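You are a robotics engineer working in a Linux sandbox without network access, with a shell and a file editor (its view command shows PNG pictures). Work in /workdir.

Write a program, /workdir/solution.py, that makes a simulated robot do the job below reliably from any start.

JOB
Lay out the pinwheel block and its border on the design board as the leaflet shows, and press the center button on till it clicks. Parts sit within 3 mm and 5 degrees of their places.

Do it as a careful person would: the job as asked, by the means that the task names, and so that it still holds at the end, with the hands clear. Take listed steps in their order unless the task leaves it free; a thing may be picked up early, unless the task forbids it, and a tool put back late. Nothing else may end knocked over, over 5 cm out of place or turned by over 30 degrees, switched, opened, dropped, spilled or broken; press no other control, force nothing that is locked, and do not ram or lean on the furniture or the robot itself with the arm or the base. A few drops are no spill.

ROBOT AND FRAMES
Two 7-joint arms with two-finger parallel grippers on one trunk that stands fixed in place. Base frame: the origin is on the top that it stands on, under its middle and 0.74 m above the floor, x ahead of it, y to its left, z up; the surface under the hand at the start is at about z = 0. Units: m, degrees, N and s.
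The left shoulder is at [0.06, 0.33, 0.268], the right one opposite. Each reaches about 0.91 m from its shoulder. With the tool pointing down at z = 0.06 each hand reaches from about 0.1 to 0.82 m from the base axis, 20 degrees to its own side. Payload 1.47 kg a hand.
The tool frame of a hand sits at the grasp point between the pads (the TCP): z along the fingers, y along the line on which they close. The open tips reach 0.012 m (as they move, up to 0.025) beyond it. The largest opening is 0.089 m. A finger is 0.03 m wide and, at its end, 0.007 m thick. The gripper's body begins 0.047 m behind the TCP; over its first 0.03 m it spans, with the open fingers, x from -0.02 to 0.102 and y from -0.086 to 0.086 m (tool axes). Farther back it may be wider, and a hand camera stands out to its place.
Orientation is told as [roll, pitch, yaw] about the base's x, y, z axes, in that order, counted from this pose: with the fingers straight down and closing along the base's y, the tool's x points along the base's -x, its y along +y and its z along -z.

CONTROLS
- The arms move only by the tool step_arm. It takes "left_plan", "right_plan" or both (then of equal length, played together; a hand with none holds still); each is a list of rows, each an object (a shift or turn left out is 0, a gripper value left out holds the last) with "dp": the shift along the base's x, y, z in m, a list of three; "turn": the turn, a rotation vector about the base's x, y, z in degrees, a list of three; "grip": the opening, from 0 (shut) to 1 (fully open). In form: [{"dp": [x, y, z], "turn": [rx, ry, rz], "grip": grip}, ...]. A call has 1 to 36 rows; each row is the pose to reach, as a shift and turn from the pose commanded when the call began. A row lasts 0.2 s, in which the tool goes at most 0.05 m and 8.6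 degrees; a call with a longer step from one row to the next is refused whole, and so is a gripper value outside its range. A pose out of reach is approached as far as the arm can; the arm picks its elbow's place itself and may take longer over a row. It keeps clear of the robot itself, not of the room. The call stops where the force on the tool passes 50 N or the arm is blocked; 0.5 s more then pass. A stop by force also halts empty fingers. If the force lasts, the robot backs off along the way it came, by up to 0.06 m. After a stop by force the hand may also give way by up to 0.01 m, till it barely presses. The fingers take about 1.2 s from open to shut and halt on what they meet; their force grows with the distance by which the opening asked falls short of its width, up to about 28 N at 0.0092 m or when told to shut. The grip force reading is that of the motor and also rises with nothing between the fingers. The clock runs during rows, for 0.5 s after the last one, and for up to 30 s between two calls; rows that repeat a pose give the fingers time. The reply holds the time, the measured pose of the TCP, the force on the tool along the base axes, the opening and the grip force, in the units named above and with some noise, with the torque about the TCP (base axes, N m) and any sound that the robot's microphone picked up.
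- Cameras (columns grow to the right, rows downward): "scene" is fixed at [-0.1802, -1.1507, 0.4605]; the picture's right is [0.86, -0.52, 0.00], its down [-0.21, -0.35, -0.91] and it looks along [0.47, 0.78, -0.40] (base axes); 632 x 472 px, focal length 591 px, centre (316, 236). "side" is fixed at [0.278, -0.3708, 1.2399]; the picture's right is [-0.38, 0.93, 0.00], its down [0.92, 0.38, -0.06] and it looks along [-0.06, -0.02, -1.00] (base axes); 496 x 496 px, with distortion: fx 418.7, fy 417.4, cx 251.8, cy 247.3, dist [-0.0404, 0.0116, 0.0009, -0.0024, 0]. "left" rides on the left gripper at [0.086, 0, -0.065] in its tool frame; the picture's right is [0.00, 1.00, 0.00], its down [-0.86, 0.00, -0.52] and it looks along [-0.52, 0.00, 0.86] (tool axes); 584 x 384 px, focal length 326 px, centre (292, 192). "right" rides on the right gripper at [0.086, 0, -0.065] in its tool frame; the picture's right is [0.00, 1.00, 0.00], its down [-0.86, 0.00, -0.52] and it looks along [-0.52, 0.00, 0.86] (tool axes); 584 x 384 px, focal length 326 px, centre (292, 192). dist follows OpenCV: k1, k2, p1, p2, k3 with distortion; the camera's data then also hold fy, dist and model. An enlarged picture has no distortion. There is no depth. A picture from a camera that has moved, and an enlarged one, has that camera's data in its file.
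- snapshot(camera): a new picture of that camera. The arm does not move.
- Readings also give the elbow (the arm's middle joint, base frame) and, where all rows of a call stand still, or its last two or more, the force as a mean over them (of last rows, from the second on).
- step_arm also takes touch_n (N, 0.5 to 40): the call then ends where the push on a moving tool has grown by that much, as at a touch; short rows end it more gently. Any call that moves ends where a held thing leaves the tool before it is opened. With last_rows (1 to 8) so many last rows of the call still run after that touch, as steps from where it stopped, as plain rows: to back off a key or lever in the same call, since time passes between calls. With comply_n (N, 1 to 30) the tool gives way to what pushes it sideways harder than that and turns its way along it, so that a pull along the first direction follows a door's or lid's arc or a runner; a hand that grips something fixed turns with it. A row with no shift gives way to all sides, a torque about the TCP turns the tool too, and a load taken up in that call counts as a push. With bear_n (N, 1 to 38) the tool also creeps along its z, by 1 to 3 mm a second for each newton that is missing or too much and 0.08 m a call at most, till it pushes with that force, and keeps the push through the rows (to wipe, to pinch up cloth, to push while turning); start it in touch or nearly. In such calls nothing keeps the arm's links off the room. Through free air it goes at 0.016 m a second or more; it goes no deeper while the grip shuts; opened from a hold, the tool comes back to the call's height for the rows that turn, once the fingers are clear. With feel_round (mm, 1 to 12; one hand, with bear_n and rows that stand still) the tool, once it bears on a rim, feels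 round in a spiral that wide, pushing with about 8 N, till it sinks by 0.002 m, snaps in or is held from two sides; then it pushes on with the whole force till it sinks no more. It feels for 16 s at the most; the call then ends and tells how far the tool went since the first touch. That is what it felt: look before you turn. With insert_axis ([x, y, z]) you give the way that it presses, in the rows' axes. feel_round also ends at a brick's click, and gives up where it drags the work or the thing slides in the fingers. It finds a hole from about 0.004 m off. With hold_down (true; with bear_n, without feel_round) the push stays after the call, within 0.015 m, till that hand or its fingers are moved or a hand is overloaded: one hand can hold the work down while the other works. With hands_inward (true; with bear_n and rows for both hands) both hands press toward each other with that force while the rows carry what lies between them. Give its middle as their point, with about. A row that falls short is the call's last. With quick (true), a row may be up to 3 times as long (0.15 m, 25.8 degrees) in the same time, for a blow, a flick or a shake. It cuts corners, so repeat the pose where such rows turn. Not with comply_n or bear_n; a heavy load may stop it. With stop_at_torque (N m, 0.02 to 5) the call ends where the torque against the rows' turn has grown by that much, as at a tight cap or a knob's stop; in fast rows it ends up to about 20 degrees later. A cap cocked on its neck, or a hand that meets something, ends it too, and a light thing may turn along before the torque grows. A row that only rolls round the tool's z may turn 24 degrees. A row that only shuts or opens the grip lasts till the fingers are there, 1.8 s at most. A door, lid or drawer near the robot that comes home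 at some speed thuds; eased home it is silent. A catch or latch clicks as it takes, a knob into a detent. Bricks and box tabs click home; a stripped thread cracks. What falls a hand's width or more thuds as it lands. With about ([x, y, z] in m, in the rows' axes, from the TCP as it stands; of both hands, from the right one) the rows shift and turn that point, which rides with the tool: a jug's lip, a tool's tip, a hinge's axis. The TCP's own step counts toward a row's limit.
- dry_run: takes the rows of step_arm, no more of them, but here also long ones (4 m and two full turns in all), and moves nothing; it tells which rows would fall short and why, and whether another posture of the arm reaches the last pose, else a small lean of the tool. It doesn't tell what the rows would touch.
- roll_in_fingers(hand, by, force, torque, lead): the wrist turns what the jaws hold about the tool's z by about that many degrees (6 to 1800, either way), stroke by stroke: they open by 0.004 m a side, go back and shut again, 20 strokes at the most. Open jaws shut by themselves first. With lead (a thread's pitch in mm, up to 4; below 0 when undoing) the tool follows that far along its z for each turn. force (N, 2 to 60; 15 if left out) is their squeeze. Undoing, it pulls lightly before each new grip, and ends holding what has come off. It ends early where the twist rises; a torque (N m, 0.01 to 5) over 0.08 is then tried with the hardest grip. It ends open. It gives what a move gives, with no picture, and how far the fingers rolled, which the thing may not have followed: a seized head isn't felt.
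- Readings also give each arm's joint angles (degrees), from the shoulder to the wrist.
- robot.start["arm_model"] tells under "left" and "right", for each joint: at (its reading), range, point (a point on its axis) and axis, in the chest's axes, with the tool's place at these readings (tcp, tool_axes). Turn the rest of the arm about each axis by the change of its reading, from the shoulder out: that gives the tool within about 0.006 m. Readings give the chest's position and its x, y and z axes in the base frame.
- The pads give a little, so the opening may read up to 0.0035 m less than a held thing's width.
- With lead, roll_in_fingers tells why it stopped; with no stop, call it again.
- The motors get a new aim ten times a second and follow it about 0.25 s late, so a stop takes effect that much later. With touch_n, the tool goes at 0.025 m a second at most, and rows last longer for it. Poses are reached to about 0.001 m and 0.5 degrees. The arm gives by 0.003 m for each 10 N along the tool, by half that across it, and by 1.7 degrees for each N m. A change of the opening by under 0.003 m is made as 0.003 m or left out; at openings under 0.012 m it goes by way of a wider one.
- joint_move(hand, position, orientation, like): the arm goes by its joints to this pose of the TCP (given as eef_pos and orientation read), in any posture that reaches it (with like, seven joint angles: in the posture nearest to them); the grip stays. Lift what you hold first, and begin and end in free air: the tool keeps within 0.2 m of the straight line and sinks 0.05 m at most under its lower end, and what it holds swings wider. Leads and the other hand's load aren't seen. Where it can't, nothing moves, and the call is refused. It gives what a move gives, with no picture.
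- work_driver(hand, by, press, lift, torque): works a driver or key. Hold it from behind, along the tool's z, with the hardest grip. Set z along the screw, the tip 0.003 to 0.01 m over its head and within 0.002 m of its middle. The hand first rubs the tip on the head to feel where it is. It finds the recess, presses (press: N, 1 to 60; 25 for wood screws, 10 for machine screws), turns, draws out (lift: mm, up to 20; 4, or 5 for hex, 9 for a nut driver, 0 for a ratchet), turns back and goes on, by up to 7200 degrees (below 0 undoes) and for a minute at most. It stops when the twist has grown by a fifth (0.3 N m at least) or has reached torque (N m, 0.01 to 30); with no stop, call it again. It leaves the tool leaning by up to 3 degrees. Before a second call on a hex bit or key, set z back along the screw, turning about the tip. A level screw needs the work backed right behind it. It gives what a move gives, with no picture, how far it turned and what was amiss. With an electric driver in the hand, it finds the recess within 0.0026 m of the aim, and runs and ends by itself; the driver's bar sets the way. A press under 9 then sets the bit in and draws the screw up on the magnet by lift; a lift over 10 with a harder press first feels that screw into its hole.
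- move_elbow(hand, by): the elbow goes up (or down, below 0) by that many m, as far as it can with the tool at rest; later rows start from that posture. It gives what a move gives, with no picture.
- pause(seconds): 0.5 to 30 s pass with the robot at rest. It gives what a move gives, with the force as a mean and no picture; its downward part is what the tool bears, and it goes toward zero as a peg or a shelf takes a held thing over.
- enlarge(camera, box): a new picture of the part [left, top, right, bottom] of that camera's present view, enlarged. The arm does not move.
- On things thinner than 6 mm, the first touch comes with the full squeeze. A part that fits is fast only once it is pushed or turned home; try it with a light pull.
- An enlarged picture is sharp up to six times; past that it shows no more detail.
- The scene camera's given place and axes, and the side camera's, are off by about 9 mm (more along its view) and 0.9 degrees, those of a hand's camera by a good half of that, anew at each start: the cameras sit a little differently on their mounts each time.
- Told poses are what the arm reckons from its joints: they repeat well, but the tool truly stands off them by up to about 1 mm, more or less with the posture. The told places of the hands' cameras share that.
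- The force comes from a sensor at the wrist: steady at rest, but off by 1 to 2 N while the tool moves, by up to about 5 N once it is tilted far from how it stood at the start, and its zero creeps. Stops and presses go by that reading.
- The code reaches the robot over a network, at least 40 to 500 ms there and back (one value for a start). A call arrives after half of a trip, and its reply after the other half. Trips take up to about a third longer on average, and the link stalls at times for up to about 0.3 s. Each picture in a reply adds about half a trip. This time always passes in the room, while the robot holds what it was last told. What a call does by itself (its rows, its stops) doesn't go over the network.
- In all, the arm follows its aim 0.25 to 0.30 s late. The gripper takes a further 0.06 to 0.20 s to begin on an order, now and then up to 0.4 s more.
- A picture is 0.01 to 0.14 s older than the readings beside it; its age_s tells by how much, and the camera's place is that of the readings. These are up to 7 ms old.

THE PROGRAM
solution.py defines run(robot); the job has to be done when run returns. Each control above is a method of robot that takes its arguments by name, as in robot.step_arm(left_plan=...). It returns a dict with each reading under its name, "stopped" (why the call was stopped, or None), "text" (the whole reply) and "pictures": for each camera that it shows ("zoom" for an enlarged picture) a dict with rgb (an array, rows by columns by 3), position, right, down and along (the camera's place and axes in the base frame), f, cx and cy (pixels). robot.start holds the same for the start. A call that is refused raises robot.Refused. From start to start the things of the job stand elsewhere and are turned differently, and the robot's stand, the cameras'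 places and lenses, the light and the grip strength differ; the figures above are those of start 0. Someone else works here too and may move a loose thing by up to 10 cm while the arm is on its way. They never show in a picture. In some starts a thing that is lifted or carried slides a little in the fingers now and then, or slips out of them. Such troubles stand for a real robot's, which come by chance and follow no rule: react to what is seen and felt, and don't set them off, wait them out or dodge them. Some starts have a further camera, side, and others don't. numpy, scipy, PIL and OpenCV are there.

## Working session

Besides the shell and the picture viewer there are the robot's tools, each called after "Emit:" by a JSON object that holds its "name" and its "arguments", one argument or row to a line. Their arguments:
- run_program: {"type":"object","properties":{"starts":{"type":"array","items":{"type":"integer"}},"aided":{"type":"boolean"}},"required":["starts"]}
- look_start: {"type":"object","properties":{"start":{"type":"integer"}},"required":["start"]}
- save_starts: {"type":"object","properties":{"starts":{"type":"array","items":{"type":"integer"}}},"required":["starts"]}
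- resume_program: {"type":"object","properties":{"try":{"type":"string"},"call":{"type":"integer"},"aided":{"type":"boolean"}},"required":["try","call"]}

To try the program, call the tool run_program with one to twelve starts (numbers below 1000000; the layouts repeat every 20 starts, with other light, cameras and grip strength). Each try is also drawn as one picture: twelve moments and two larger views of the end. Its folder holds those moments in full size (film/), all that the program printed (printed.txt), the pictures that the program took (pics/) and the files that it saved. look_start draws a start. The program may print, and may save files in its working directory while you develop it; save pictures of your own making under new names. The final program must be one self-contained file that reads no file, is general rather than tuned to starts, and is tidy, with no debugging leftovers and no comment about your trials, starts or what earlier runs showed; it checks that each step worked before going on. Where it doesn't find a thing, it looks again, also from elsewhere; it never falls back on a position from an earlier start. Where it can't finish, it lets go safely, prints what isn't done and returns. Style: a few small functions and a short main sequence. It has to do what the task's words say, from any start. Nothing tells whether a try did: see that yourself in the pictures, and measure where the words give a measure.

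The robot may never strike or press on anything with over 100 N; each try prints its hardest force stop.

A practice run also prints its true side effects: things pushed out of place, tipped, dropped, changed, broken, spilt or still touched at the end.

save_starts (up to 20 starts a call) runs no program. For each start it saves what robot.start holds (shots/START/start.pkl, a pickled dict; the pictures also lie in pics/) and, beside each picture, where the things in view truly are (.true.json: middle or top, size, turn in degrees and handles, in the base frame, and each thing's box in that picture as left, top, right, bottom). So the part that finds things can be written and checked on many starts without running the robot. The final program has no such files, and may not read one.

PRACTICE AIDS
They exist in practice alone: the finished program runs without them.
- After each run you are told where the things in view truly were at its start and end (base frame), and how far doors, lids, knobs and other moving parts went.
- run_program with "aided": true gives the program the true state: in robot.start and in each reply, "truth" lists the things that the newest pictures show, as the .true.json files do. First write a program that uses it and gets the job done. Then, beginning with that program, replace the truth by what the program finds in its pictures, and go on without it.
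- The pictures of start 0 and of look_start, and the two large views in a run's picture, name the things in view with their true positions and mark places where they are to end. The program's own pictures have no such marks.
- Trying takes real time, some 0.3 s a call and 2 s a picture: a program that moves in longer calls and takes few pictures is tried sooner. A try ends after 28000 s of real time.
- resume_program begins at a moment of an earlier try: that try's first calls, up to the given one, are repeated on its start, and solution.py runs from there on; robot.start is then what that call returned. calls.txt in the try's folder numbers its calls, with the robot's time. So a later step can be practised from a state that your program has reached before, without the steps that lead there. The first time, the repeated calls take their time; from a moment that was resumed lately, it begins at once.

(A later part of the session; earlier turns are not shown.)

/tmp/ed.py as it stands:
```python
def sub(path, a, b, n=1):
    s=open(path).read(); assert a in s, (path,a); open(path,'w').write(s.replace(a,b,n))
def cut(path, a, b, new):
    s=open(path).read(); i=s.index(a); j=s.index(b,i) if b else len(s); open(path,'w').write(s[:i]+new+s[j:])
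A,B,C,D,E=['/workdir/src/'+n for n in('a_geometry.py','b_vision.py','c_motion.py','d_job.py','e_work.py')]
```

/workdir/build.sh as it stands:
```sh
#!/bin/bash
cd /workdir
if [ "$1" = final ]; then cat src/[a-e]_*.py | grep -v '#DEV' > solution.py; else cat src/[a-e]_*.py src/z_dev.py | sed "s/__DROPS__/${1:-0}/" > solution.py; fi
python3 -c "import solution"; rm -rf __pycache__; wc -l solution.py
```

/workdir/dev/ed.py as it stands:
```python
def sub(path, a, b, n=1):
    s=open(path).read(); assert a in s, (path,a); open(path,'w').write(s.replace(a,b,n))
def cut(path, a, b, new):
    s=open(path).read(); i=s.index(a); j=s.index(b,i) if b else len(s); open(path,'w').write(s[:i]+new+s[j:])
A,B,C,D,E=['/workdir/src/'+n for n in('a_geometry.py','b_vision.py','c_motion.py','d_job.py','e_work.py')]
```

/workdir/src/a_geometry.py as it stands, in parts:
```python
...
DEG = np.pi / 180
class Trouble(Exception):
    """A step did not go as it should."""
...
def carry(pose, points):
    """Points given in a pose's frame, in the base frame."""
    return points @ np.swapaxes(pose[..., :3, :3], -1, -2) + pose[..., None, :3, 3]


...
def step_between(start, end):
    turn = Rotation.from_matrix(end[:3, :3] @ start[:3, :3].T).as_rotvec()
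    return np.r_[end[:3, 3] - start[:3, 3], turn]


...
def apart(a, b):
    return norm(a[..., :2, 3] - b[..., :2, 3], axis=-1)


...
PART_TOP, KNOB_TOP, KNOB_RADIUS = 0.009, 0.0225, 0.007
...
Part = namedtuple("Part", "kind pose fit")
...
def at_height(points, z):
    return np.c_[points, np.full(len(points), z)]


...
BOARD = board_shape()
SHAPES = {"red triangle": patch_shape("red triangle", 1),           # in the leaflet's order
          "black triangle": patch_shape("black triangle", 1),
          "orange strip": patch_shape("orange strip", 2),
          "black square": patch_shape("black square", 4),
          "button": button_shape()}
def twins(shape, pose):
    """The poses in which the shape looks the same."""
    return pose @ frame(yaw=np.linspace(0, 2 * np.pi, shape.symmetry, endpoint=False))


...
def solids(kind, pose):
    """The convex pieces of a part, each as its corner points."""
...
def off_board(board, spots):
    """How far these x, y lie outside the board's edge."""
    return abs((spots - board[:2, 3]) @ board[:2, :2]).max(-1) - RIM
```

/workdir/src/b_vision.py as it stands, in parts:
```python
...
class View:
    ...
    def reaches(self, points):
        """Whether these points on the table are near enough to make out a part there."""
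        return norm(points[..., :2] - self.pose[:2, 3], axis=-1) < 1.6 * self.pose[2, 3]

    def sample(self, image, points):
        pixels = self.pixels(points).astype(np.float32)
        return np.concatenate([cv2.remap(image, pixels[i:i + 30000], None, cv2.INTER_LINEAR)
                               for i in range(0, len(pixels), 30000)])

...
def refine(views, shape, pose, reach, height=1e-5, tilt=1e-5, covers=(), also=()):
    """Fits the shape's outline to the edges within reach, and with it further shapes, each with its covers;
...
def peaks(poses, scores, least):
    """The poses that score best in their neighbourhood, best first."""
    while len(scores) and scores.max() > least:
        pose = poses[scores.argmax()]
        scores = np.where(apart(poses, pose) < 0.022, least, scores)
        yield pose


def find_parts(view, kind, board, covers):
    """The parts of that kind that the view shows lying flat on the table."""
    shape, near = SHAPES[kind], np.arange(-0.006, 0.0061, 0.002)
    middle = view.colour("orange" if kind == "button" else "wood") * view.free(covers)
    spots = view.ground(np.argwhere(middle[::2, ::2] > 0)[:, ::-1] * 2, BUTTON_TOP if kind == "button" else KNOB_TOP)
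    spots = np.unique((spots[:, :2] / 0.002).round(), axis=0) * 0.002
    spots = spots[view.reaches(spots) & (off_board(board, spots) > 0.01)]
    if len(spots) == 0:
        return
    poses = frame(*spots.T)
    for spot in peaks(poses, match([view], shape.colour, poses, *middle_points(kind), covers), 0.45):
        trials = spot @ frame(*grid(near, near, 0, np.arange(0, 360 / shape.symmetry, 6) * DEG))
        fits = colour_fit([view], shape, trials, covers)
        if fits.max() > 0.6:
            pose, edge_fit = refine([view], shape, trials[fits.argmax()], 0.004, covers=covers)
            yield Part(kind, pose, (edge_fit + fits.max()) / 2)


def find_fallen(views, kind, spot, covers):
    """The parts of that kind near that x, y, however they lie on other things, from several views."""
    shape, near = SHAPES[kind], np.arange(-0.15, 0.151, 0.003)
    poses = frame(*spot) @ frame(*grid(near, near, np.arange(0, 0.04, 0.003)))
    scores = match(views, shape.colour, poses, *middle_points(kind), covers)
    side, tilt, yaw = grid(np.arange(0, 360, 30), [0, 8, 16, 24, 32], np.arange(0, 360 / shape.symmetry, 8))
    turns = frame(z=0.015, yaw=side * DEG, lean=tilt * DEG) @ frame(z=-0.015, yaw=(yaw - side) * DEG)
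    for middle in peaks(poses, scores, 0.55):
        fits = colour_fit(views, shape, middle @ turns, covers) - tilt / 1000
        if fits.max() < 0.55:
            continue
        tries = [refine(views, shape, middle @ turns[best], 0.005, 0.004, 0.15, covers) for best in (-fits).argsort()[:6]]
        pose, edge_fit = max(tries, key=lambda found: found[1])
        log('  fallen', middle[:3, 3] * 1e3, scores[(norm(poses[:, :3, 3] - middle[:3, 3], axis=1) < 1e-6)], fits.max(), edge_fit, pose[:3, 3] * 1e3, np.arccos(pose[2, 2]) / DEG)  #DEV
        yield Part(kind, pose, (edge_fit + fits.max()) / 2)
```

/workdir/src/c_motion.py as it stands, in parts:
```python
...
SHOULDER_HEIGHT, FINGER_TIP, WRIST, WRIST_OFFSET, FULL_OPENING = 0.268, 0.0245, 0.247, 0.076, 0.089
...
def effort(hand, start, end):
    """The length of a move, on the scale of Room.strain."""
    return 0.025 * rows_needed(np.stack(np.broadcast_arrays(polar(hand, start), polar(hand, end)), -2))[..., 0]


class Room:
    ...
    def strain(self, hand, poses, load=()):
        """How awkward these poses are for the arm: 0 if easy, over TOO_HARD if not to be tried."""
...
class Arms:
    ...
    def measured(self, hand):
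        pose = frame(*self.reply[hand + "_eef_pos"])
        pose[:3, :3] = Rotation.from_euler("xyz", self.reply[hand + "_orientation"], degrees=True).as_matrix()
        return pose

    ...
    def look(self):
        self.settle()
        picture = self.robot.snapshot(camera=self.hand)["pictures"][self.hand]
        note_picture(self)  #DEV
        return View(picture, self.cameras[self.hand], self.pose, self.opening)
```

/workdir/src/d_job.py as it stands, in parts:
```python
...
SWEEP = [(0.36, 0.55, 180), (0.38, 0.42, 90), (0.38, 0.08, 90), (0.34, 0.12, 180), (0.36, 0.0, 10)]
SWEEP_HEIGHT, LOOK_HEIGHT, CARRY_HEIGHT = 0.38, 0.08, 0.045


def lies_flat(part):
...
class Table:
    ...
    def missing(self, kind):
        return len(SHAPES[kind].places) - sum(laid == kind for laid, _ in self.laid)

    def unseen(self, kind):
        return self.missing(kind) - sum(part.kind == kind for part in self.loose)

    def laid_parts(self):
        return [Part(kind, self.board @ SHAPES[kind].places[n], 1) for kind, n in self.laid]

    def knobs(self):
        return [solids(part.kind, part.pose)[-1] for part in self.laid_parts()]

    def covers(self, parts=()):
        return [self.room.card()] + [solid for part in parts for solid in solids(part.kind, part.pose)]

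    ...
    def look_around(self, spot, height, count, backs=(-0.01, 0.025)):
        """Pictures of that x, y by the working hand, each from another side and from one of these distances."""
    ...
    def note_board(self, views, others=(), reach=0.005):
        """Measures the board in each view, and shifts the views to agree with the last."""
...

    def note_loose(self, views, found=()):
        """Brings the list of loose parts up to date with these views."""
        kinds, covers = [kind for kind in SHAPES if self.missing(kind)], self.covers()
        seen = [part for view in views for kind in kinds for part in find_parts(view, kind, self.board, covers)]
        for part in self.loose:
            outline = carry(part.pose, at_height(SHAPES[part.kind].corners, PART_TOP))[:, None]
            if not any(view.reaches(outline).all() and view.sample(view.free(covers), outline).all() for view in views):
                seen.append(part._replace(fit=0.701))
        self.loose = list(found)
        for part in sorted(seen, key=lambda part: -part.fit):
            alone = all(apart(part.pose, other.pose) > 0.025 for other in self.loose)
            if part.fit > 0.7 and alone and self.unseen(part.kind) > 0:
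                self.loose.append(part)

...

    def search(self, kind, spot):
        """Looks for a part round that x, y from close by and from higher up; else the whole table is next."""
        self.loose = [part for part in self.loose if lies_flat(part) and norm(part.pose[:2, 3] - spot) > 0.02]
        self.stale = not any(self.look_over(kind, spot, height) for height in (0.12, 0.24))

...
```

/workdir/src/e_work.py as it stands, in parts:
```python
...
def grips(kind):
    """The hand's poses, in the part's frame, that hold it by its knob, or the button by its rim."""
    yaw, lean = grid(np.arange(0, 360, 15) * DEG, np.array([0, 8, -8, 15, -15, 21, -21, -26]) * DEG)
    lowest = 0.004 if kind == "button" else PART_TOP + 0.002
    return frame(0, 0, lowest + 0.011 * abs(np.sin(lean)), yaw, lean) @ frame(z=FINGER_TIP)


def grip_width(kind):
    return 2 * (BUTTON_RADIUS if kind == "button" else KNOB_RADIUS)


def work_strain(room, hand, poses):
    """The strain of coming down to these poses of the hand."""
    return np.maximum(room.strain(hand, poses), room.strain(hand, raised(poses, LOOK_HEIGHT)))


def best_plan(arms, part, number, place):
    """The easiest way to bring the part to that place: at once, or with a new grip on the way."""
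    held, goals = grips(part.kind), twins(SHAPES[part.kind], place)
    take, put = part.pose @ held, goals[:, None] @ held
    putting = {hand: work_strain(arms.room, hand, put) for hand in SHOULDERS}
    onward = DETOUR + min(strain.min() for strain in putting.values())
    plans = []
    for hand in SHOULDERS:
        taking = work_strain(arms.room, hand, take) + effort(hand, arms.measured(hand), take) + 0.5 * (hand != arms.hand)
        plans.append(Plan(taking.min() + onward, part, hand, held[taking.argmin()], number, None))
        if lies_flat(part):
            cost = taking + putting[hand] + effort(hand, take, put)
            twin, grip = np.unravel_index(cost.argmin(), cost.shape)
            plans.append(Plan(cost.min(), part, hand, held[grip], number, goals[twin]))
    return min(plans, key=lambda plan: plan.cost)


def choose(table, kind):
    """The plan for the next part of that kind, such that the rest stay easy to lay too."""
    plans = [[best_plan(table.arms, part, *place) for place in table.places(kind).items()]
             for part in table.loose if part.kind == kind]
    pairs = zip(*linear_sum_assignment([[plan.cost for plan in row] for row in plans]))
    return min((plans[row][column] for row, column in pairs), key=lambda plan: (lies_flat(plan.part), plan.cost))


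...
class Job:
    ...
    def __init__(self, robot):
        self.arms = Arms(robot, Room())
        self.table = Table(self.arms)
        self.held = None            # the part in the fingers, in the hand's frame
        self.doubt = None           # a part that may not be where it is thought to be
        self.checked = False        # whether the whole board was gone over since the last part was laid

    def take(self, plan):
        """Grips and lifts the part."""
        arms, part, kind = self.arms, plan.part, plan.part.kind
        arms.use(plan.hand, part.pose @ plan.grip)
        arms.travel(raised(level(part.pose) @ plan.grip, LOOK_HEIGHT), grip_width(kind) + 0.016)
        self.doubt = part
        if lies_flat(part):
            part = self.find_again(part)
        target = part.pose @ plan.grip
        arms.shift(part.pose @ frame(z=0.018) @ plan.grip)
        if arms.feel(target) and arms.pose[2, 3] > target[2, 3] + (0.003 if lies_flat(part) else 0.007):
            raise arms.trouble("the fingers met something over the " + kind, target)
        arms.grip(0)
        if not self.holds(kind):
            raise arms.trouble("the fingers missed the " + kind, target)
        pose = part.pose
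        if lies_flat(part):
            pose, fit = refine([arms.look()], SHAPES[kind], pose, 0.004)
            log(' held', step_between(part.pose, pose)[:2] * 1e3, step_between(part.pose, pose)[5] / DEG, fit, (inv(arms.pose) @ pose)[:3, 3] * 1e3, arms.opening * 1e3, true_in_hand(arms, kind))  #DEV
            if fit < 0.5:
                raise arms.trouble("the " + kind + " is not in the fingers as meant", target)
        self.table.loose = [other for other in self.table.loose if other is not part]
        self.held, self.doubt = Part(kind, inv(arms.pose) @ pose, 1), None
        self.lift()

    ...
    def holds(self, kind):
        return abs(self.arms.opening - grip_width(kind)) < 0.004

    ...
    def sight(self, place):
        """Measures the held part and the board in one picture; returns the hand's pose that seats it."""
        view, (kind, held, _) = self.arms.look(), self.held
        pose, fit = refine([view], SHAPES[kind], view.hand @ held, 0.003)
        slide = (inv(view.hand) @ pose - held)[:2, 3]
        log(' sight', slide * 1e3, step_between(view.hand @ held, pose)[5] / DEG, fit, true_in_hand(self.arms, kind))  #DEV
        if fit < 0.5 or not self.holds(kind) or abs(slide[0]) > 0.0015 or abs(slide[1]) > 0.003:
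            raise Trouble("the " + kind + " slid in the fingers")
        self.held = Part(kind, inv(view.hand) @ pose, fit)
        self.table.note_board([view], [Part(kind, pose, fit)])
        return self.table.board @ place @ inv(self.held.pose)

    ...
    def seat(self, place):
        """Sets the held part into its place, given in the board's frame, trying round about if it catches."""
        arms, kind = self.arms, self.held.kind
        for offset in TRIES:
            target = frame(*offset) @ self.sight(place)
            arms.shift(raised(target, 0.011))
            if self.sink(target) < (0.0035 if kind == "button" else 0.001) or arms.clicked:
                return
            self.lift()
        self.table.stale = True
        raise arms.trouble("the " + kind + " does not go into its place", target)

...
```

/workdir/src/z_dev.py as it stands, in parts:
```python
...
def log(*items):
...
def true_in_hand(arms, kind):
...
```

```bash
cd /workdir && python3 - <<'EOF'
exec(open('/workdir/dev/ed.py').read())
sub(B,'''    """The poses that score best in their neighbourhood, best first."""
    while len(scores) and scores.max() > least:
        pose = poses[scores.argmax()]
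        scores = np.where(apart(poses, pose) < 0.022, least, scores)
        yield pose
''','''    """The poses that score best in their neighbourhood, best first, with their scores."""
    while scores.max() > least:
        pose = poses[scores.argmax()]
        yield pose, scores.max()
        scores = np.where(apart(poses, pose) < 0.022, least, scores)
''')
sub(B,'for spot in peaks(','for spot, _ in peaks(')
sub(B,'for middle in peaks(','for middle, score in peaks(')
sub(B,'''scores[(norm(poses[:, :3, 3] - middle[:3, 3], axis=1) < 1e-6)], fits''','score, fits')
sub(B,'''#DEV
        yield Part(kind, pose, (edge_fit + fits.max()) / 2)''','''#DEV
        yield Part(kind, pose, (score + edge_fit + fits.max()) / 3)''')
cut(D,'    def note_loose(self','    def search(self','''    def note_loose(self, views, fallen=()):
        """Brings the list of loose parts up to date with these views."""
        kinds, covers = [kind for kind in SHAPES if self.missing(kind)], self.covers()
        seen = [part for view in views for kind in kinds for part in find_parts(view, kind, self.board, covers)]
        for part in self.loose:
            outline = carry(part.pose, at_height(SHAPES[part.kind].corners, PART_TOP))[:, None]
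            if not any(view.reaches(outline).all() and view.sample(view.free(covers), outline).all() for view in views):
                seen.append(part._replace(fit=SURE))
        self.loose = []
        for part in sorted([*seen, *fallen], key=lambda part: -part.fit):
            alone = all(apart(part.pose, other.pose) > 0.025 for other in self.loose)
            if part.fit >= SURE and alone and self.unseen(part.kind) > 0:
                self.loose.append(part)

    def look_over(self, kind, spot, height):
        """Looks for a part round that x, y, on the table and on other things; True if it is found."""
        views = self.look_around(spot, height, 3)
        if off_board(self.board, spot) < 0.03:
            self.note_board(views)
        self.note_loose(views, [part for part in find_fallen(views, kind, spot, self.covers() + self.knobs())
                                if part.pose[2, 3] > -0.002 and
                                all(norm((part.pose - laid.pose)[:3, 3]) > 0.008 for laid in self.laid_parts())])
        return self.unseen(kind) <= 0 or not all(map(lies_flat, self.loose))

''')
sub(D,'''SWEEP_HEIGHT, LOOK_HEIGHT, CARRY_HEIGHT = 0.38, 0.08, 0.045
''','''SWEEP_HEIGHT, LOOK_HEIGHT, CARRY_HEIGHT = 0.38, 0.08, 0.045
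SURE = 0.7                  # the fit from which a part counts as found
''')
sub(D,'''    def covers(self, parts=()):''','''    def ridges(self, part):
        """Points along the upper edges of the board and of all parts but this one."""
        others = [other for other in self.loose + self.laid_parts() if other is not part]
        edges = [(self.board, BOARD)] + [(other.pose, SHAPES[other.kind]) for other in others]
        return np.vstack([carry(pose, shape.edges[:, [0, 1, 4]]) for pose, shape in edges]
                         + [solids(other.kind, other.pose)[-1] for other in others])

    def covers(self, parts=()):''')
sub(E,'''def best_plan(arms, part, number, place):
    """The easiest way to bring the part to that place: at once, or with a new grip on the way."""
    held, goals = grips(part.kind), twins(SHAPES[part.kind], place)
    take, put = part.pose @ held, goals[:, None] @ held
''','''def crowding(table, part, poses):
    """How far other things stand in the way of the open fingers in these poses, on the scale of strain."""
    x, y, z = np.moveaxis(carry(inv(poses), table.ridges(part)), -1, 0)
    up = z + FINGER_TIP
    depth = np.min([0.016 - abs(x), grip_width(part.kind) / 2 + 0.017 + up / 2 - abs(y), up + 0.001], axis=0)
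    return depth.max(-1).clip(0) / 0.0003


def best_plan(table, part, number, place):
    """The easiest way to bring the part to that place: at once, or with a new grip on the way."""
    arms, held, goals = table.arms, grips(part.kind), twins(SHAPES[part.kind], place)
    take, put = part.pose @ held, goals[:, None] @ held
    crowded = crowding(table, part, take)
''')
sub(E,'''        taking = work_strain(arms.room, hand, take) + effort(hand, arms.measured(hand), take) + 0.5 * (hand != arms.hand)
''','''        taking = crowded + work_strain(arms.room, hand, take) + effort(hand, arms.measured(hand), take)
        taking += 0.5 * (hand != arms.hand)
''')
sub(E,'best_plan(table.arms, part, *place)','best_plan(table, part, *place)')
sub(E,'''        self.doubt = None           # a part''','''        self.shown = None           # its pose in the camera's frame
        self.doubt = None           # a part''')
sub(E,'''            pose, fit = refine([arms.look()], SHAPES[kind], pose, 0.004)
''','''            view = arms.look()
            pose, fit = refine([view], SHAPES[kind], pose, 0.004)
            self.shown = inv(view.pose) @ pose
''')
cut(E,'        view, (kind, held, _) = self.arms.look(), self.held','        self.held = Part(kind, inv(view.hand) @ pose, fit)','''        view, kind = self.arms.look(), self.held.kind
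        gripped = view.pose @ self.shown
        pose, fit = refine([view], SHAPES[kind], gripped, 0.003)
        free, free_fit = refine([view], SHAPES[kind], gripped, 0.005, height=0.005)
        sunk = free[2, 3] < pose[2, 3] - 0.002 and free_fit > fit + 0.2
        log(' sight', (inv(view.hand) @ (pose - gripped))[:2, 3] * 1e3, step_between(gripped, pose)[5] / DEG, fit, (free - pose)[2, 3] * 1e3, free_fit, true_in_hand(self.arms, kind))  #DEV
        if fit < 0.5 or sunk or apart(pose, gripped) > 0.0015 or not self.holds(kind):
            raise Trouble("the " + kind + " slid in the fingers")
''')
sub(E,'(0.0035 if kind == "button" else 0.001)','(0.0035 if kind == "button" else 0.0015)')
EOF
./build.sh; grep -n "lies_flat" src/*.py
```

```text
1276 solution.py
src/d_job.py:10:def lies_flat(part):
src/d_job.py:167:        return self.unseen(kind) <= 0 or not all(map(lies_flat, self.loose))
src/d_job.py:171:        self.loose = [part for part in self.loose if lies_flat(part) and norm(part.pose[:2, 3] - spot) > 0.02]
src/e_work.py:47:        if lies_flat(part):
src/e_work.py:59:    return min((plans[row][column] for row, column in pairs), key=lambda plan: (lies_flat(plan.part), plan.cost))
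src/e_work.py:94:        if lies_flat(part):
src/e_work.py:98:        if arms.feel(target) and arms.pose[2, 3] > target[2, 3] + (0.003 if lies_flat(part) else 0.007):
src/e_work.py:104:        if lies_flat(part):
```

Emit:
{"name": "run_program", "arguments": {
  "starts": [21,22,23,26,29,31]
}}

```text
start 21: the program ran to its end; ended at 651 s after 443 calls; force stops 0; side effects: none; picture: runs/024_start21/film.png
truly, at the start (base frame, m): design board middle [0.316, 0.012, 0.014], turned -89.0 degrees; red triangle patch middle [0.183, 0.27, 0.012], turned -172.0 degrees; red triangle patch middle [0.307, 0.242, 0.012], turned -124.0 degrees; red triangle patch middle [0.43, 0.228, 0.012], turned -70.0 degrees; red triangle patch middle [0.438, 0.249, 0.012], turned 86.0 degrees; black triangle patch middle [0.318, -0.203, 0.012], turned -79.0 degrees; black triangle patch middle [0.17, -0.24, 0.012], turned -10.0 degrees; black triangle patch middle [0.453, -0.207, 0.012], turned -107.0 degrees; black triangle patch middle [0.428, -0.225, 0.012], turned 85.0 degrees; orange border strip middle [0.323, 0.364, 0.012], turned -105.0 degrees; orange border strip middle [0.226, 0.497, 0.012], turned 54.0 degrees; orange border strip middle [0.343, -0.317, 0.012], turned -96.0 degrees; orange border strip middle [0.369, -0.412, 0.012], turned 74.0 degrees; black corner square middle [0.502, 0.366, 0.012], turned -105.0 degrees; black corner square middle [0.476, 0.487, 0.012], turned 60.0 degrees; black corner square middle [0.593, -0.309, 0.012], turned -119.0 degrees
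truly, at the end (base frame, m): design board middle [0.316, 0.013, 0.014], turned -89.0 degrees; red triangle patch middle [0.356, 0.051, 0.021], turned 1.0 degrees; red triangle patch middle [0.277, -0.025, 0.021], turned -179.0 degrees; red triangle patch middle [0.355, -0.027, 0.021], turned -89.0 degrees; red triangle patch middle [0.277, 0.053, 0.021], turned 91.0 degrees; black triangle patch middle [0.353, 0.053, 0.021], turned 1.0 degrees; black triangle patch middle [0.357, -0.025, 0.021], turned -89.0 degrees; black triangle patch middle [0.279, -0.029, 0.021], turned -179.0 degrees; black triangle patch middle [0.275, 0.049, 0.021], turned 91.0 degrees; orange border strip middle [0.418, 0.014, 0.021], turned -179.0 degrees; orange border strip middle [0.314, 0.114, 0.021], turned 91.0 degrees; orange border strip middle [0.318, -0.089, 0.021], turned -89.0 degrees; orange border strip middle [0.215, 0.011, 0.021], turned 1.0 degrees; black corner square middle [0.415, 0.115, 0.021], turned -89.0 degrees; black corner square middle [0.213, 0.112, 0.021], turned 1.0 degrees; black corner square middle [0.42, -0.087, 0.021], turned -89.0 degrees
Done: all parts sit in their places and the button clicked.

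start 22: the program ran to its end; ended at 666 s after 505 calls; force stops 0; side effects: none; picture: runs/024_start22/film.png
truly, at the start (base frame, m): design board middle [0.342, 0.003, 0.014], turned -90.0 degrees; red triangle patch middle [0.206, 0.242, 0.012], turned -82.0 degrees; red triangle patch middle [0.313, 0.288, 0.012], turned 82.0 degrees; red triangle patch middle [0.45, 0.209, 0.012], turned -88.0 degrees; red triangle patch middle [0.442, 0.287, 0.012], turned 81.0 degrees; black triangle patch middle [0.307, -0.226, 0.012], turned -98.0 degrees; black triangle patch middle [0.159, -0.231, 0.012], turned 5.0 degrees; black triangle patch middle [0.637, -0.182, 0.012], turned -49.0 degrees; black triangle patch middle [0.484, -0.217, 0.012], turned 84.0 degrees; orange border strip middle [0.391, 0.376, 0.012], turned -90.0 degrees; orange border strip middle [0.109, 0.435, 0.012], turned -83.0 degrees; orange border strip middle [0.308, -0.326, 0.012], turned -99.0 degrees; orange border strip middle [0.31, -0.41, 0.012], turned -89.0 degrees; black corner square middle [0.321, 0.502, 0.012], turned -3.0 degrees; black corner square middle [0.519, 0.519, 0.012], turned 144.0 degrees; black corner square middle [0.456, -0.317, 0.012], turned 77.0 degrees
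truly, at the end (base frame, m): design board middle [0.342, 0.002, 0.014], turned -90.0 degrees; red triangle patch middle [0.302, -0.037, 0.021], turned -180.0 degrees; red triangle patch middle [0.383, 0.04, 0.021], turned 0.0 degrees; red triangle patch middle [0.381, -0.038, 0.021], turned -90.0 degrees; red triangle patch middle [0.305, 0.043, 0.021], turned 90.0 degrees; black triangle patch middle [0.384, -0.036, 0.021], turned -90.0 degrees; black triangle patch middle [0.301, 0.04, 0.021], turned 90.0 degrees; black triangle patch middle [0.38, 0.043, 0.021], turned 0.0 degrees; black triangle patch middle [0.305, -0.038, 0.021], turned -180.0 degrees; orange border strip middle [0.342, 0.103, 0.021], turned -90.0 degrees; orange border strip middle [0.444, 0.002, 0.021], turned 1.0 degrees; orange border strip middle [0.343, -0.099, 0.021], turned -90.0 degrees; orange border strip middle [0.241, 0.002, 0.021], turned 0.0 degrees; black corner square middle [0.241, 0.103, 0.021], turned 0.0 degrees; black corner square middle [0.444, 0.104, 0.021], turned 90.0 degrees; black corner square middle [0.242, -0.099, 0.021], turned 90.0 degrees
Trouble: the black triangle slid in the fingers
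Trouble: the part slipped out of the fingers
Done: all parts sit in their places and the button clicked.

start 23: the program ran to its end; ended at 1032 s after 788 calls; force stops 1, the hardest at 50 N; side effects: none; picture: runs/024_start23/film.png
truly, at the start (base frame, m): design board middle [0.339, -0.075, 0.014], turned -87.0 degrees; red triangle patch middle [0.155, 0.171, 0.012], turned 17.0 degrees; red triangle patch middle [0.272, 0.187, 0.012], turned 57.0 degrees; red triangle patch middle [0.412, 0.144, 0.012], turned -74.0 degrees; red triangle patch middle [0.428, 0.178, 0.012], turned 100.0 degrees; black triangle patch middle [0.272, -0.279, 0.012], turned -90.0 degrees; black triangle patch middle [0.062, -0.178, 0.012], turned -169.0 degrees; black triangle patch middle [0.46, -0.295, 0.012], turned -85.0 degrees; black triangle patch middle [0.406, -0.314, 0.012], turned 81.0 degrees; orange border strip middle [0.201, 0.354, 0.012], turned -76.0 degrees; orange border strip middle [0.543, 0.386, 0.012], turned -160.0 degrees; orange border strip middle [0.275, -0.406, 0.012], turned -90.0 degrees; orange border strip middle [0.159, -0.496, 0.012], turned 79.0 degrees; black corner square middle [0.376, 0.273, 0.012], turned -4.0 degrees; black corner square middle [0.369, 0.419, 0.012], turned 155.0 degrees; black corner square middle [0.382, -0.507, 0.012], turned 110.0 degrees
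truly, at the end (base frame, m): design board middle [0.339, -0.076, 0.014], turned -87.0 degrees; red triangle patch middle [0.378, -0.037, 0.021], turned 3.0 degrees; red triangle patch middle [0.3, -0.115, 0.021], turned -177.0 degrees; red triangle patch middle [0.379, -0.114, 0.021], turned -87.0 degrees; red triangle patch middle [0.3, -0.037, 0.021], turned 93.0 degrees; black triangle patch middle [0.382, -0.112, 0.021], turned -87.0 degrees; black triangle patch middle [0.297, -0.04, 0.021], turned 92.0 degrees; black triangle patch middle [0.303, -0.118, 0.021], turned -178.0 degrees; black triangle patch middle [0.374, -0.034, 0.021], turned 3.0 degrees; orange border strip middle [0.237, -0.081, 0.021], turned -177.0 degrees; orange border strip middle [0.333, 0.025, 0.021], turned -87.0 degrees; orange border strip middle [0.343, -0.177, 0.021], turned -87.0 degrees; orange border strip middle [0.44, -0.071, 0.021], turned -177.0 degrees; black corner square middle [0.435, 0.031, 0.021], turned 2.0 degrees; black corner square middle [0.232, 0.021, 0.021], turned -177.0 degrees; black corner square middle [0.242, -0.182, 0.021], turned -178.0 degrees
Trouble: the fingers missed the red triangle
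Trouble: the red triangle slid in the fingers
Trouble: the part slipped out of the fingers
Trouble: the part slipped out of the fingers
Trouble: the part slipped out of the fingers
Trouble: the orange strip slid in the fingers
Trouble: the black square slid in the fingers
Done: all parts sit in their places and the button clicked.

start 26: the program ran to its end; ended at 1761 s after 1104 calls; force stops 0; side effects: none; picture: runs/024_start26/film.png
truly, at the start (base frame, m): design board middle [0.303, -0.342, 0.014], turned -94.0 degrees; red triangle patch middle [0.049, -0.206, 0.012], turned 44.0 degrees; red triangle patch middle [0.247, -0.109, 0.012], turned 127.0 degrees; red triangle patch middle [0.366, -0.079, 0.012], turned -89.0 degrees; red triangle patch middle [0.384, -0.037, 0.012], turned 82.0 degrees; black triangle patch middle [0.234, -0.553, 0.012], turned -75.0 degrees; black triangle patch middle [0.013, -0.467, 0.012], turned 160.0 degrees; black triangle patch middle [0.603, -0.693, 0.012], turned 173.0 degrees; black triangle patch middle [0.344, -0.571, 0.012], turned 67.0 degrees; orange border strip middle [0.227, 0.024, 0.012], turned -95.0 degrees; orange border strip middle [0.202, 0.151, 0.012], turned -76.0 degrees; orange border strip middle [0.131, -0.666, 0.012], turned 85.0 degrees; orange border strip middle [0.261, -0.74, 0.012], turned -89.0 degrees; black corner square middle [0.521, 0.026, 0.012], turned -145.0 degrees; black corner square middle [0.522, 0.186, 0.012], turned 112.0 degrees; black corner square middle [0.436, -0.687, 0.012], turned -104.0 degrees
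truly, at the end (base frame, m): design board middle [0.303, -0.341, 0.014], turned -94.0 degrees; red triangle patch middle [0.26, -0.376, 0.021], turned 176.0 degrees; red triangle patch middle [0.268, -0.299, 0.021], turned 86.0 degrees; red triangle patch middle [0.337, -0.385, 0.021], turned -94.0 degrees; red triangle patch middle [0.346, -0.307, 0.021], turned -4.0 degrees; black triangle patch middle [0.344, -0.304, 0.021], turned -4.0 degrees; black triangle patch middle [0.262, -0.38, 0.021], turned 176.0 degrees; black triangle patch middle [0.341, -0.383, 0.021], turned -94.0 degrees; black triangle patch middle [0.266, -0.301, 0.021], turned 86.0 degrees; orange border strip middle [0.404, -0.349, 0.021], turned 176.0 degrees; orange border strip middle [0.202, -0.333, 0.021], turned -4.0 degrees; orange border strip middle [0.31, -0.241, 0.021], turned 86.0 degrees; orange border strip middle [0.296, -0.443, 0.021], turned -94.0 degrees; black corner square middle [0.21, -0.233, 0.021], turned 86.0 degrees; black corner square middle [0.194, -0.435, 0.021], turned 176.0 degrees; black corner square middle [0.411, -0.248, 0.021], turned -94.0 degrees
Trouble: the board is not in sight
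Trouble: the board is not in sight
Trouble: the board is not in sight
Trouble: the board is not in sight
Trouble: the board is not in sight
Trouble: the board is not in sight
Trouble: the board is not in sight
Trouble: the board is not in sight
Trouble: the board is not in sight
Trouble: the board is not in sight
Trouble: the board is not in sight
Trouble: the board is not in sight
Trouble: the board is not in sight
Trouble: the board is not in sight
Trouble: the board is not in sight
Trouble: the board is not in sight
Trouble: the orange strip slid in the fingers
Trouble: the fingers missed the orange strip
Done: all parts sit in their places and the button clicked.

start 29: the program ran to its end; ended at 645 s after 475 calls; force stops 0; side effects: none; picture: runs/024_start29/film.png
truly, at the start (base frame, m): design board middle [0.318, -0.281, 0.014], turned -99.0 degrees; red triangle patch middle [0.188, -0.054, 0.012], turned 9.0 degrees; red triangle patch middle [0.294, -0.043, 0.012], turned 97.0 degrees; red triangle patch middle [0.411, -0.06, 0.012], turned -75.0 degrees; red triangle patch middle [0.442, -0.043, 0.012], turned 83.0 degrees; black triangle patch middle [0.31, -0.504, 0.012], turned -108.0 degrees; black triangle patch middle [0.118, -0.533, 0.012], turned -63.0 degrees; black triangle patch middle [0.42, -0.502, 0.012], turned -87.0 degrees; black triangle patch middle [0.562, -0.566, 0.012], turned 62.0 degrees; orange border strip middle [0.313, 0.057, 0.012], turned -99.0 degrees; orange border strip middle [0.3, 0.137, 0.012], turned -90.0 degrees; orange border strip middle [0.32, -0.612, 0.012], turned -98.0 degrees; orange border strip middle [0.338, -0.69, 0.012], turned -88.0 degrees; black corner square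 middle [0.502, 0.208, 0.012], turned -81.0 degrees; black corner square middle [0.174, 0.189, 0.012], turned 169.0 degrees; black corner square middle [0.46, -0.599, 0.012], turned -167.0 degrees
truly, at the end (base frame, m): design board middle [0.318, -0.281, 0.014], turned -99.0 degrees; red triangle patch middle [0.364, -0.25, 0.021], turned -9.0 degrees; red triangle patch middle [0.287, -0.236, 0.021], turned 81.0 degrees; red triangle patch middle [0.35, -0.327, 0.021], turned -99.0 degrees; red triangle patch middle [0.273, -0.312, 0.021], turned 172.0 degrees; black triangle patch middle [0.353, -0.325, 0.021], turned -99.0 degrees; black triangle patch middle [0.284, -0.237, 0.021], turned 81.0 degrees; black triangle patch middle [0.361, -0.246, 0.021], turned -9.0 degrees; black triangle patch middle [0.275, -0.316, 0.021], turned 171.0 degrees; orange border strip middle [0.333, -0.181, 0.021], turned -99.0 degrees; orange border strip middle [0.218, -0.266, 0.021], turned -9.0 degrees; orange border strip middle [0.303, -0.381, 0.021], turned -99.0 degrees; orange border strip middle [0.419, -0.297, 0.021], turned -9.0 degrees; black corner square middle [0.203, -0.366, 0.021], turned -9.0 degrees; black corner square middle [0.433, -0.196, 0.021], turned 81.0 degrees; black corner square middle [0.403, -0.396, 0.021], turned 171.0 degrees
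Trouble: the red triangle slid in the fingers
Done: all parts sit in their places and the button clicked.

start 31: the program ran to its end; ended at 863 s after 599 calls; force stops 0; side effects: none; picture: runs/024_start31/film.png
truly, at the start (base frame, m): design board middle [0.306, -0.19, 0.014], turned -84.0 degrees; red triangle patch middle [0.138, 0.052, 0.012], turned 62.0 degrees; red triangle patch middle [0.244, 0.064, 0.012], turned 85.0 degrees; red triangle patch middle [0.376, 0.035, 0.012], turned -109.0 degrees; red triangle patch middle [0.446, 0.063, 0.012], turned 90.0 degrees; black triangle patch middle [0.307, -0.4, 0.012], turned -94.0 degrees; black triangle patch middle [0.154, -0.448, 0.012], turned -121.0 degrees; black triangle patch middle [0.444, -0.421, 0.012], turned -81.0 degrees; black triangle patch middle [0.433, -0.443, 0.012], turned 96.0 degrees; orange border strip middle [0.341, 0.164, 0.012], turned -107.0 degrees; orange border strip middle [0.239, 0.284, 0.012], turned -97.0 degrees; orange border strip middle [0.307, -0.535, 0.012], turned -95.0 degrees; orange border strip middle [0.206, -0.622, 0.012], turned -100.0 degrees; black corner square middle [0.548, 0.192, 0.012], turned -117.0 degrees; black corner square middle [0.567, 0.278, 0.012], turned 131.0 degrees; black corner square middle [0.468, -0.535, 0.012], turned 5.0 degrees
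truly, at the end (base frame, m): design board middle [0.306, -0.19, 0.014], turned -84.0 degrees; red triangle patch middle [0.343, -0.148, 0.021], turned 6.0 degrees; red triangle patch middle [0.264, -0.153, 0.021], turned 96.0 degrees; red triangle patch middle [0.348, -0.227, 0.021], turned -84.0 degrees; red triangle patch middle [0.269, -0.231, 0.021], turned -174.0 degrees; black triangle patch middle [0.272, -0.234, 0.021], turned -174.0 degrees; black triangle patch middle [0.34, -0.146, 0.021], turned 6.0 degrees; black triangle patch middle [0.35, -0.224, 0.021], turned -84.0 degrees; black triangle patch middle [0.262, -0.156, 0.021], turned 96.0 degrees; orange border strip middle [0.205, -0.2, 0.021], turned 6.0 degrees; orange border strip middle [0.296, -0.089, 0.021], turned 95.0 degrees; orange border strip middle [0.407, -0.179, 0.021], turned -174.0 degrees; orange border strip middle [0.316, -0.291, 0.021], turned -84.0 degrees; black corner square middle [0.397, -0.079, 0.021], turned -174.0 degrees; black corner square middle [0.195, -0.098, 0.021], turned 96.0 degrees; black corner square middle [0.417, -0.28, 0.021], turned 6.0 degrees
Trouble: the part slipped out of the fingers
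Trouble: the part slipped out of the fingers
Trouble: the orange strip slid in the fingers
Trouble: the part slipped out of the fingers
Trouble: the black square slid in the fingers
Done: all parts sit in their places and the button clicked.
```

```bash
cd /workdir; grep -v '  J \|swing\|  board' runs/024_start23/dev.txt | grep -B7 -A7 'TROUBLE\|short' | cut -c1-170 | head -120; grep -n -i 'force\|stop' runs/024_start23/calls.txt | head; grep -c . runs/024_start26/dev.txt; grep -n -m3 -B14 survey runs/024_start26/dev.txt | cut -c1-150
```

```text
 16  look [-2.2 0.71] 1.00
 17  held [-1.0 -0.29] 0.12 1.0 [-0.06 1.5 -35.7] 14.4 None
 18  sight [0.14 0.19] -0.05 1.0 -0.35 1.0 None
 18  sink [0.22 0.04 0.09] 0.10
 19  sits red triangle 3 0.47 0.93
 19 red triangle 0 right 0.76 [0.29 0.19 -0.00] [0.57 66.2 80.7 0.00] [0.43 40.8 51.6 0.00] 126
 20  look [-2.7 -0.08] 0.98
 20 TROUBLE the fingers missed the red triangle
 23   fallen [316 122 0.00] 0.97 0.99 0.86 [314 124 0.92] 0.92
 23   fallen [430 182 9.0] 0.87 0.64 1.0 [435 183 9.1] 0.82
 23   fallen [169 164 0.00] 0.86 0.90 0.92 [167 163 -0.56] 1.4
 23 red triangle 2 right 0.66 [0.31 0.12 -0.00] [0.52 60.7 40.6 -0.00] [0.32 45.0 182 -0.00] 156
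 24  look [-0.65 0.05] 1.00
 25  held [-1.2 0.29] 0.10 0.97 [1.2 1.5 -35.4] 14.4 None
 26  sight [-2.5 -1.4] -0.52 0.84 -7.8 1.0 None
 26 TROUBLE the red triangle slid in the fingers
 26  aside [0.30 0.15] 7.3
 26 red triangle 2 right 0.40 [0.30 0.15 0.00] [0.54 63.6 221 -0.00] [0.32 45.0 197 -0.00] 183
 27  look [-1.6 0.66] 1.00
 28  held [-1.2 -0.22] -0.03 1.0 [-0.20 -0.93 -35.5] 14.9 None
 28 TROUBLE the part slipped out of the fingers
 31   fallen [307 71.0 15.0] 0.87 0.68 0.99 [311 69.0 14.1] 21.3
 31   fallen [361 -124 18.0] 0.56 0.64 0.92 [365 -124 9.8] 0.99
 31 red triangle 2 right 8.3 [0.31 0.07 0.01] [0.48 58.0 226 0.22] 214
 31  aside [0.30 0.15] 0.62
 31 red triangle 2 right 0.42 [0.30 0.15 0.00] [0.54 63.6 206 -0.00] [0.32 45.0 212 -0.00] 235
 32  look [0.66 0.43] 1.00
 33  held [-0.97 0.07] -0.15 1.0 [0.36 -0.70 -36.2] 14.4 None
--
 59  held [-1.5 0.86] 0.06 1.0 [4.7 1.00 -40.1] 14.9 None
 60  sight [-0.32 -0.10] -0.11 0.97 2.8 0.99 None
 60  sink [0.26 0.15 -0.37] 0.20
 61  sits black triangle 1 1.9 0.52
 61 orange strip 1 left 1.2 [0.55 0.38 0.00] [0.49 6.4 118 0.00] [0.41 -48.0 245 0.00] 439
 62  look [-2.1 0.57] 0.96
 63  held [0.07 0.27] 0.07 1.0 [0.03 -0.01 -35.4] 14.4 None
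 63 TROUBLE the part slipped out of the fingers
 66   fallen [371 148 0.00] 0.95 0.89 0.87 [370 146 -1.1] 0.47
 66 orange strip 1 left 0.16 [0.37 0.15 -0.00] [0.36 -30.7 284 -0.00] [0.41 -48.0 320 -0.00] 481
 67  look [-0.93 1.3] 0.99
 68  held [1.2 -0.55] 0.06 1.0 [0.19 0.94 -35.6] 14.9 None
 69  sight [0.05 0.13] -0.11 0.99 0.29 1.0 None
 69  sink [-0.78 0.11 0.19] 0.00
 70  sits orange strip 1 1.4 0.78
--
 77  held [-0.07 -1.2] -0.37 1.0 [3.5 0.49 -38.8] 14.9 None
 78  sight [-0.02 0.03] -0.06 0.69 1.6 1.0 None
 78  sink [0.19 0.11 -0.34] -0.20
 79  sits orange strip 0 0.71 0.80
 79 orange strip 2 left 9.9 [0.20 0.35 0.00] [0.15 7.4 321 21.0] [0.45 -67.7 295 21.0] 576
 80  look [-2.1 -0.39] 0.90
 81  held [-0.08 -0.32] 1.0 0.92 [5.7 0.10 -39.5] 14.4 None
 81 TROUBLE the part slipped out of the fingers
 84   fallen [203 356 3.0] 0.87 0.75 0.99 [203 357 0.50] 0.19
 84 orange strip 2 left 9.6 [0.20 0.36 0.00] [0.15 8.6 322 21.0] [0.45 -67.7 295 21.0] 614
 85  look [-0.27 -0.06] 0.92
 86  held [-0.05 0.08] -0.49 1.0 [5.5 -0.12 -39.7] 14.4 None
 87  sight [6.0 6.9] -1.2 0.75 -8.6 0.62 None
 87 TROUBLE the orange strip slid in the fingers
 87  aside [0.27 0.18] 8.9
 87 orange strip 2 left 0.26 [0.27 0.18 0.00] [0.26 -35.1 305 -0.00] [0.45 -66.7 294 -0.00] 646
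 88  look [1.3 0.41] 0.96
 89  held [0.55 0.06] 0.09 0.97 [-0.18 0.17 -35.9] 14.4 None
 90  sight [-0.14 -0.01] 0.03 1.0 0.27 1.0 None
 90  sink [-0.04 0.11 3.0] -0.30
 90  sink [-0.04 -0.09 2.2] -0.40
--
104 black square 1 left 0.52 [0.37 0.42 -0.00] [0.32 16.0 154 0.00] [0.35 -60.7 258 -0.00] 765
105  look [-0.83 -0.45] 0.88
105   EXTRA {'stops so far': '1, the hardest at 50 N'}
106  held [0.19 -0.36] -0.20 1.0 [-0.58 0.58 -35.4] 14.4 None
106   EXTRA {'stops so far': '1, the hardest at 50 N'}
106   EXTRA {'stops so far': '1, the hardest at 50 N'}
107  sight [2.4 0.35] 0.25 0.28 -0.63 0.57 None
107 TROUBLE the black square slid in the fingers
107   EXTRA {'stops so far': '1, the hardest at 50 N'}
107   EXTRA {'stops so far': '1, the hardest at 50 N'}
107   EXTRA {'stops so far': '1, the hardest at 50 N'}
107   EXTRA {'stops so far': '1, the hardest at 50 N'}
108   EXTRA {'stops so far': '1, the hardest at 50 N'}
109   EXTRA {'stops so far': '1, the hardest at 50 N'}
110   EXTRA {'stops so far': '1, the hardest at 50 N'}
536
234-164   J left [0.43 30.7 0.38 149 -0.30] [-29 -8 -1 101 0 87 -30] [0.07 0.34 0.57]
235-165   J left [0.40 13.0 0.38 77.2 -0.20] [-11 -14 -1 106 0 87 -102] [0.04 0.33 0.56]
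236-166   J left [0.46 -32.7 0.38 123 -0.00] [6 -2 25 94 0 87 -58] [0.09 0.30 0.56]
237-167   J left [0.41 -31.0 0.38 211 -0.10] [-10 -16 34 105 9 88 23] [0.03 0.29 0.56]
238-168   J left [0.50 -41.8 0.38 51.5 -0.10] [20 4 23 86 -2 88 -127] [0.12 0.28 0.56]
239-169   J left [0.67 -65.6 0.12 306 0.10] [60 47 8 66 -6 67 128] [0.18 0.11 0.43]
240-170   J left [0.64 -65.3 0.12 320 -11.9] [54 32 10 93 3 45 135] [0.17 0.16 0.49]
241-171   J left [0.68 -62.9 0.12 288 -12.1] [49 46 15 70 0 61 104] [0.21 0.13 0.43]
242-172   J left [0.45 -62.9 0.39 288 -0.00] [45 -4 16 94 1 89 107] [0.07 0.30 0.56]
243-172   swing left None [-0.75 -0.28 -0.30 -3.7 1.2 3.3] [-78 -19 -1 109 0 89 108] 1036
244-172   swing right None [0.19 -0.20 -0.20 -2.5 -0.10 0.59] [-1 -19 0 110 0 89 -139] 1039
245-172   J right [0.24 2.0 0.12 268 -0.00] [-6 -40 10 169 8 50 -94] [-0.09 -0.30 0.52]
246-173   J right [0.30 -11.8 0.12 147 0.10] [-35 -27 25 159 15 46 21] [-0.00 -0.26 0.55]
247-174   J right [0.23 -6.1 0.12 51.3 -0.10] [-41 -53 40 169 36 61 100] [-0.08 -0.16 0.47]
248:175 survey [302 -341] -3.9 [0.48 -0.29] 17 [0.76 0.90 0.93] 0
--
379-226   J right [0.38 41.9 0.38 228 -0.20] [-5 -24 36 110 14 90 -61] [-0.02 -0.29 0.55]
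380-227   J right [0.32 41.3 0.38 139 0.20] [-31 -49 41 117 30 102 5] [-0.09 -0.20 0.49]
381-228   J right [0.42 51.8 0.38 298 -0.00] [7 -13 38 102 8 88 -125] [0.03 -0.30 0.56]
382-229   swing right None [1.6 0.18 0.10 3.8 0.80 2.8] [-76 -19 -2 109 0 89 -117] 1426
383-229   swing left None [-0.05 0.00 0.00 3.5 1.7 1.7] [-37 -19 -2 110 -1 89 -39] 1430
384-229   J left [0.34 40.4 0.38 139 0.30] [-36 -25 -2 116 0 88 -39] [-0.01 0.28 0.56]
385-230   J left [0.29 17.8 0.38 72.2 -0.00] [-10 -34 -5 122 -3 92 -104] [-0.06 0.31 0.54]
386-231   J left [0.38 -41.8 0.38 132 -0.10] [-2 -23 33 110 13 89 -60] [-0.02 0.30 0.55]
387-232   J left [0.32 -41.2 0.38 221 0.20] [-20 -43 37 118 25 97 12] [-0.09 0.24 0.51]
388-233   J left [0.42 -51.7 0.38 61.4 -0.00] [21 -11 26 103 5 87 -123] [0.04 0.31 0.56]
389-234   J left [0.66 -66.6 0.16 322 0.20] [-80 -57 117 66 49 81 119] [0.06 0.06 0.41]
390-235   J left [0.67 -62.1 0.16 287 -12.2] [-93 -54 127 65 53 79 82] [0.12 0.08 0.41]
391-236   board [-0.32 -2.0] 0.09 0.81
392-236   board [-0.45 -1.3] 0.10 0.70
393:236 survey [302 -341] -3.9 [0.48 -0.29] 6 [0.70 0.82 0.95] 11
```

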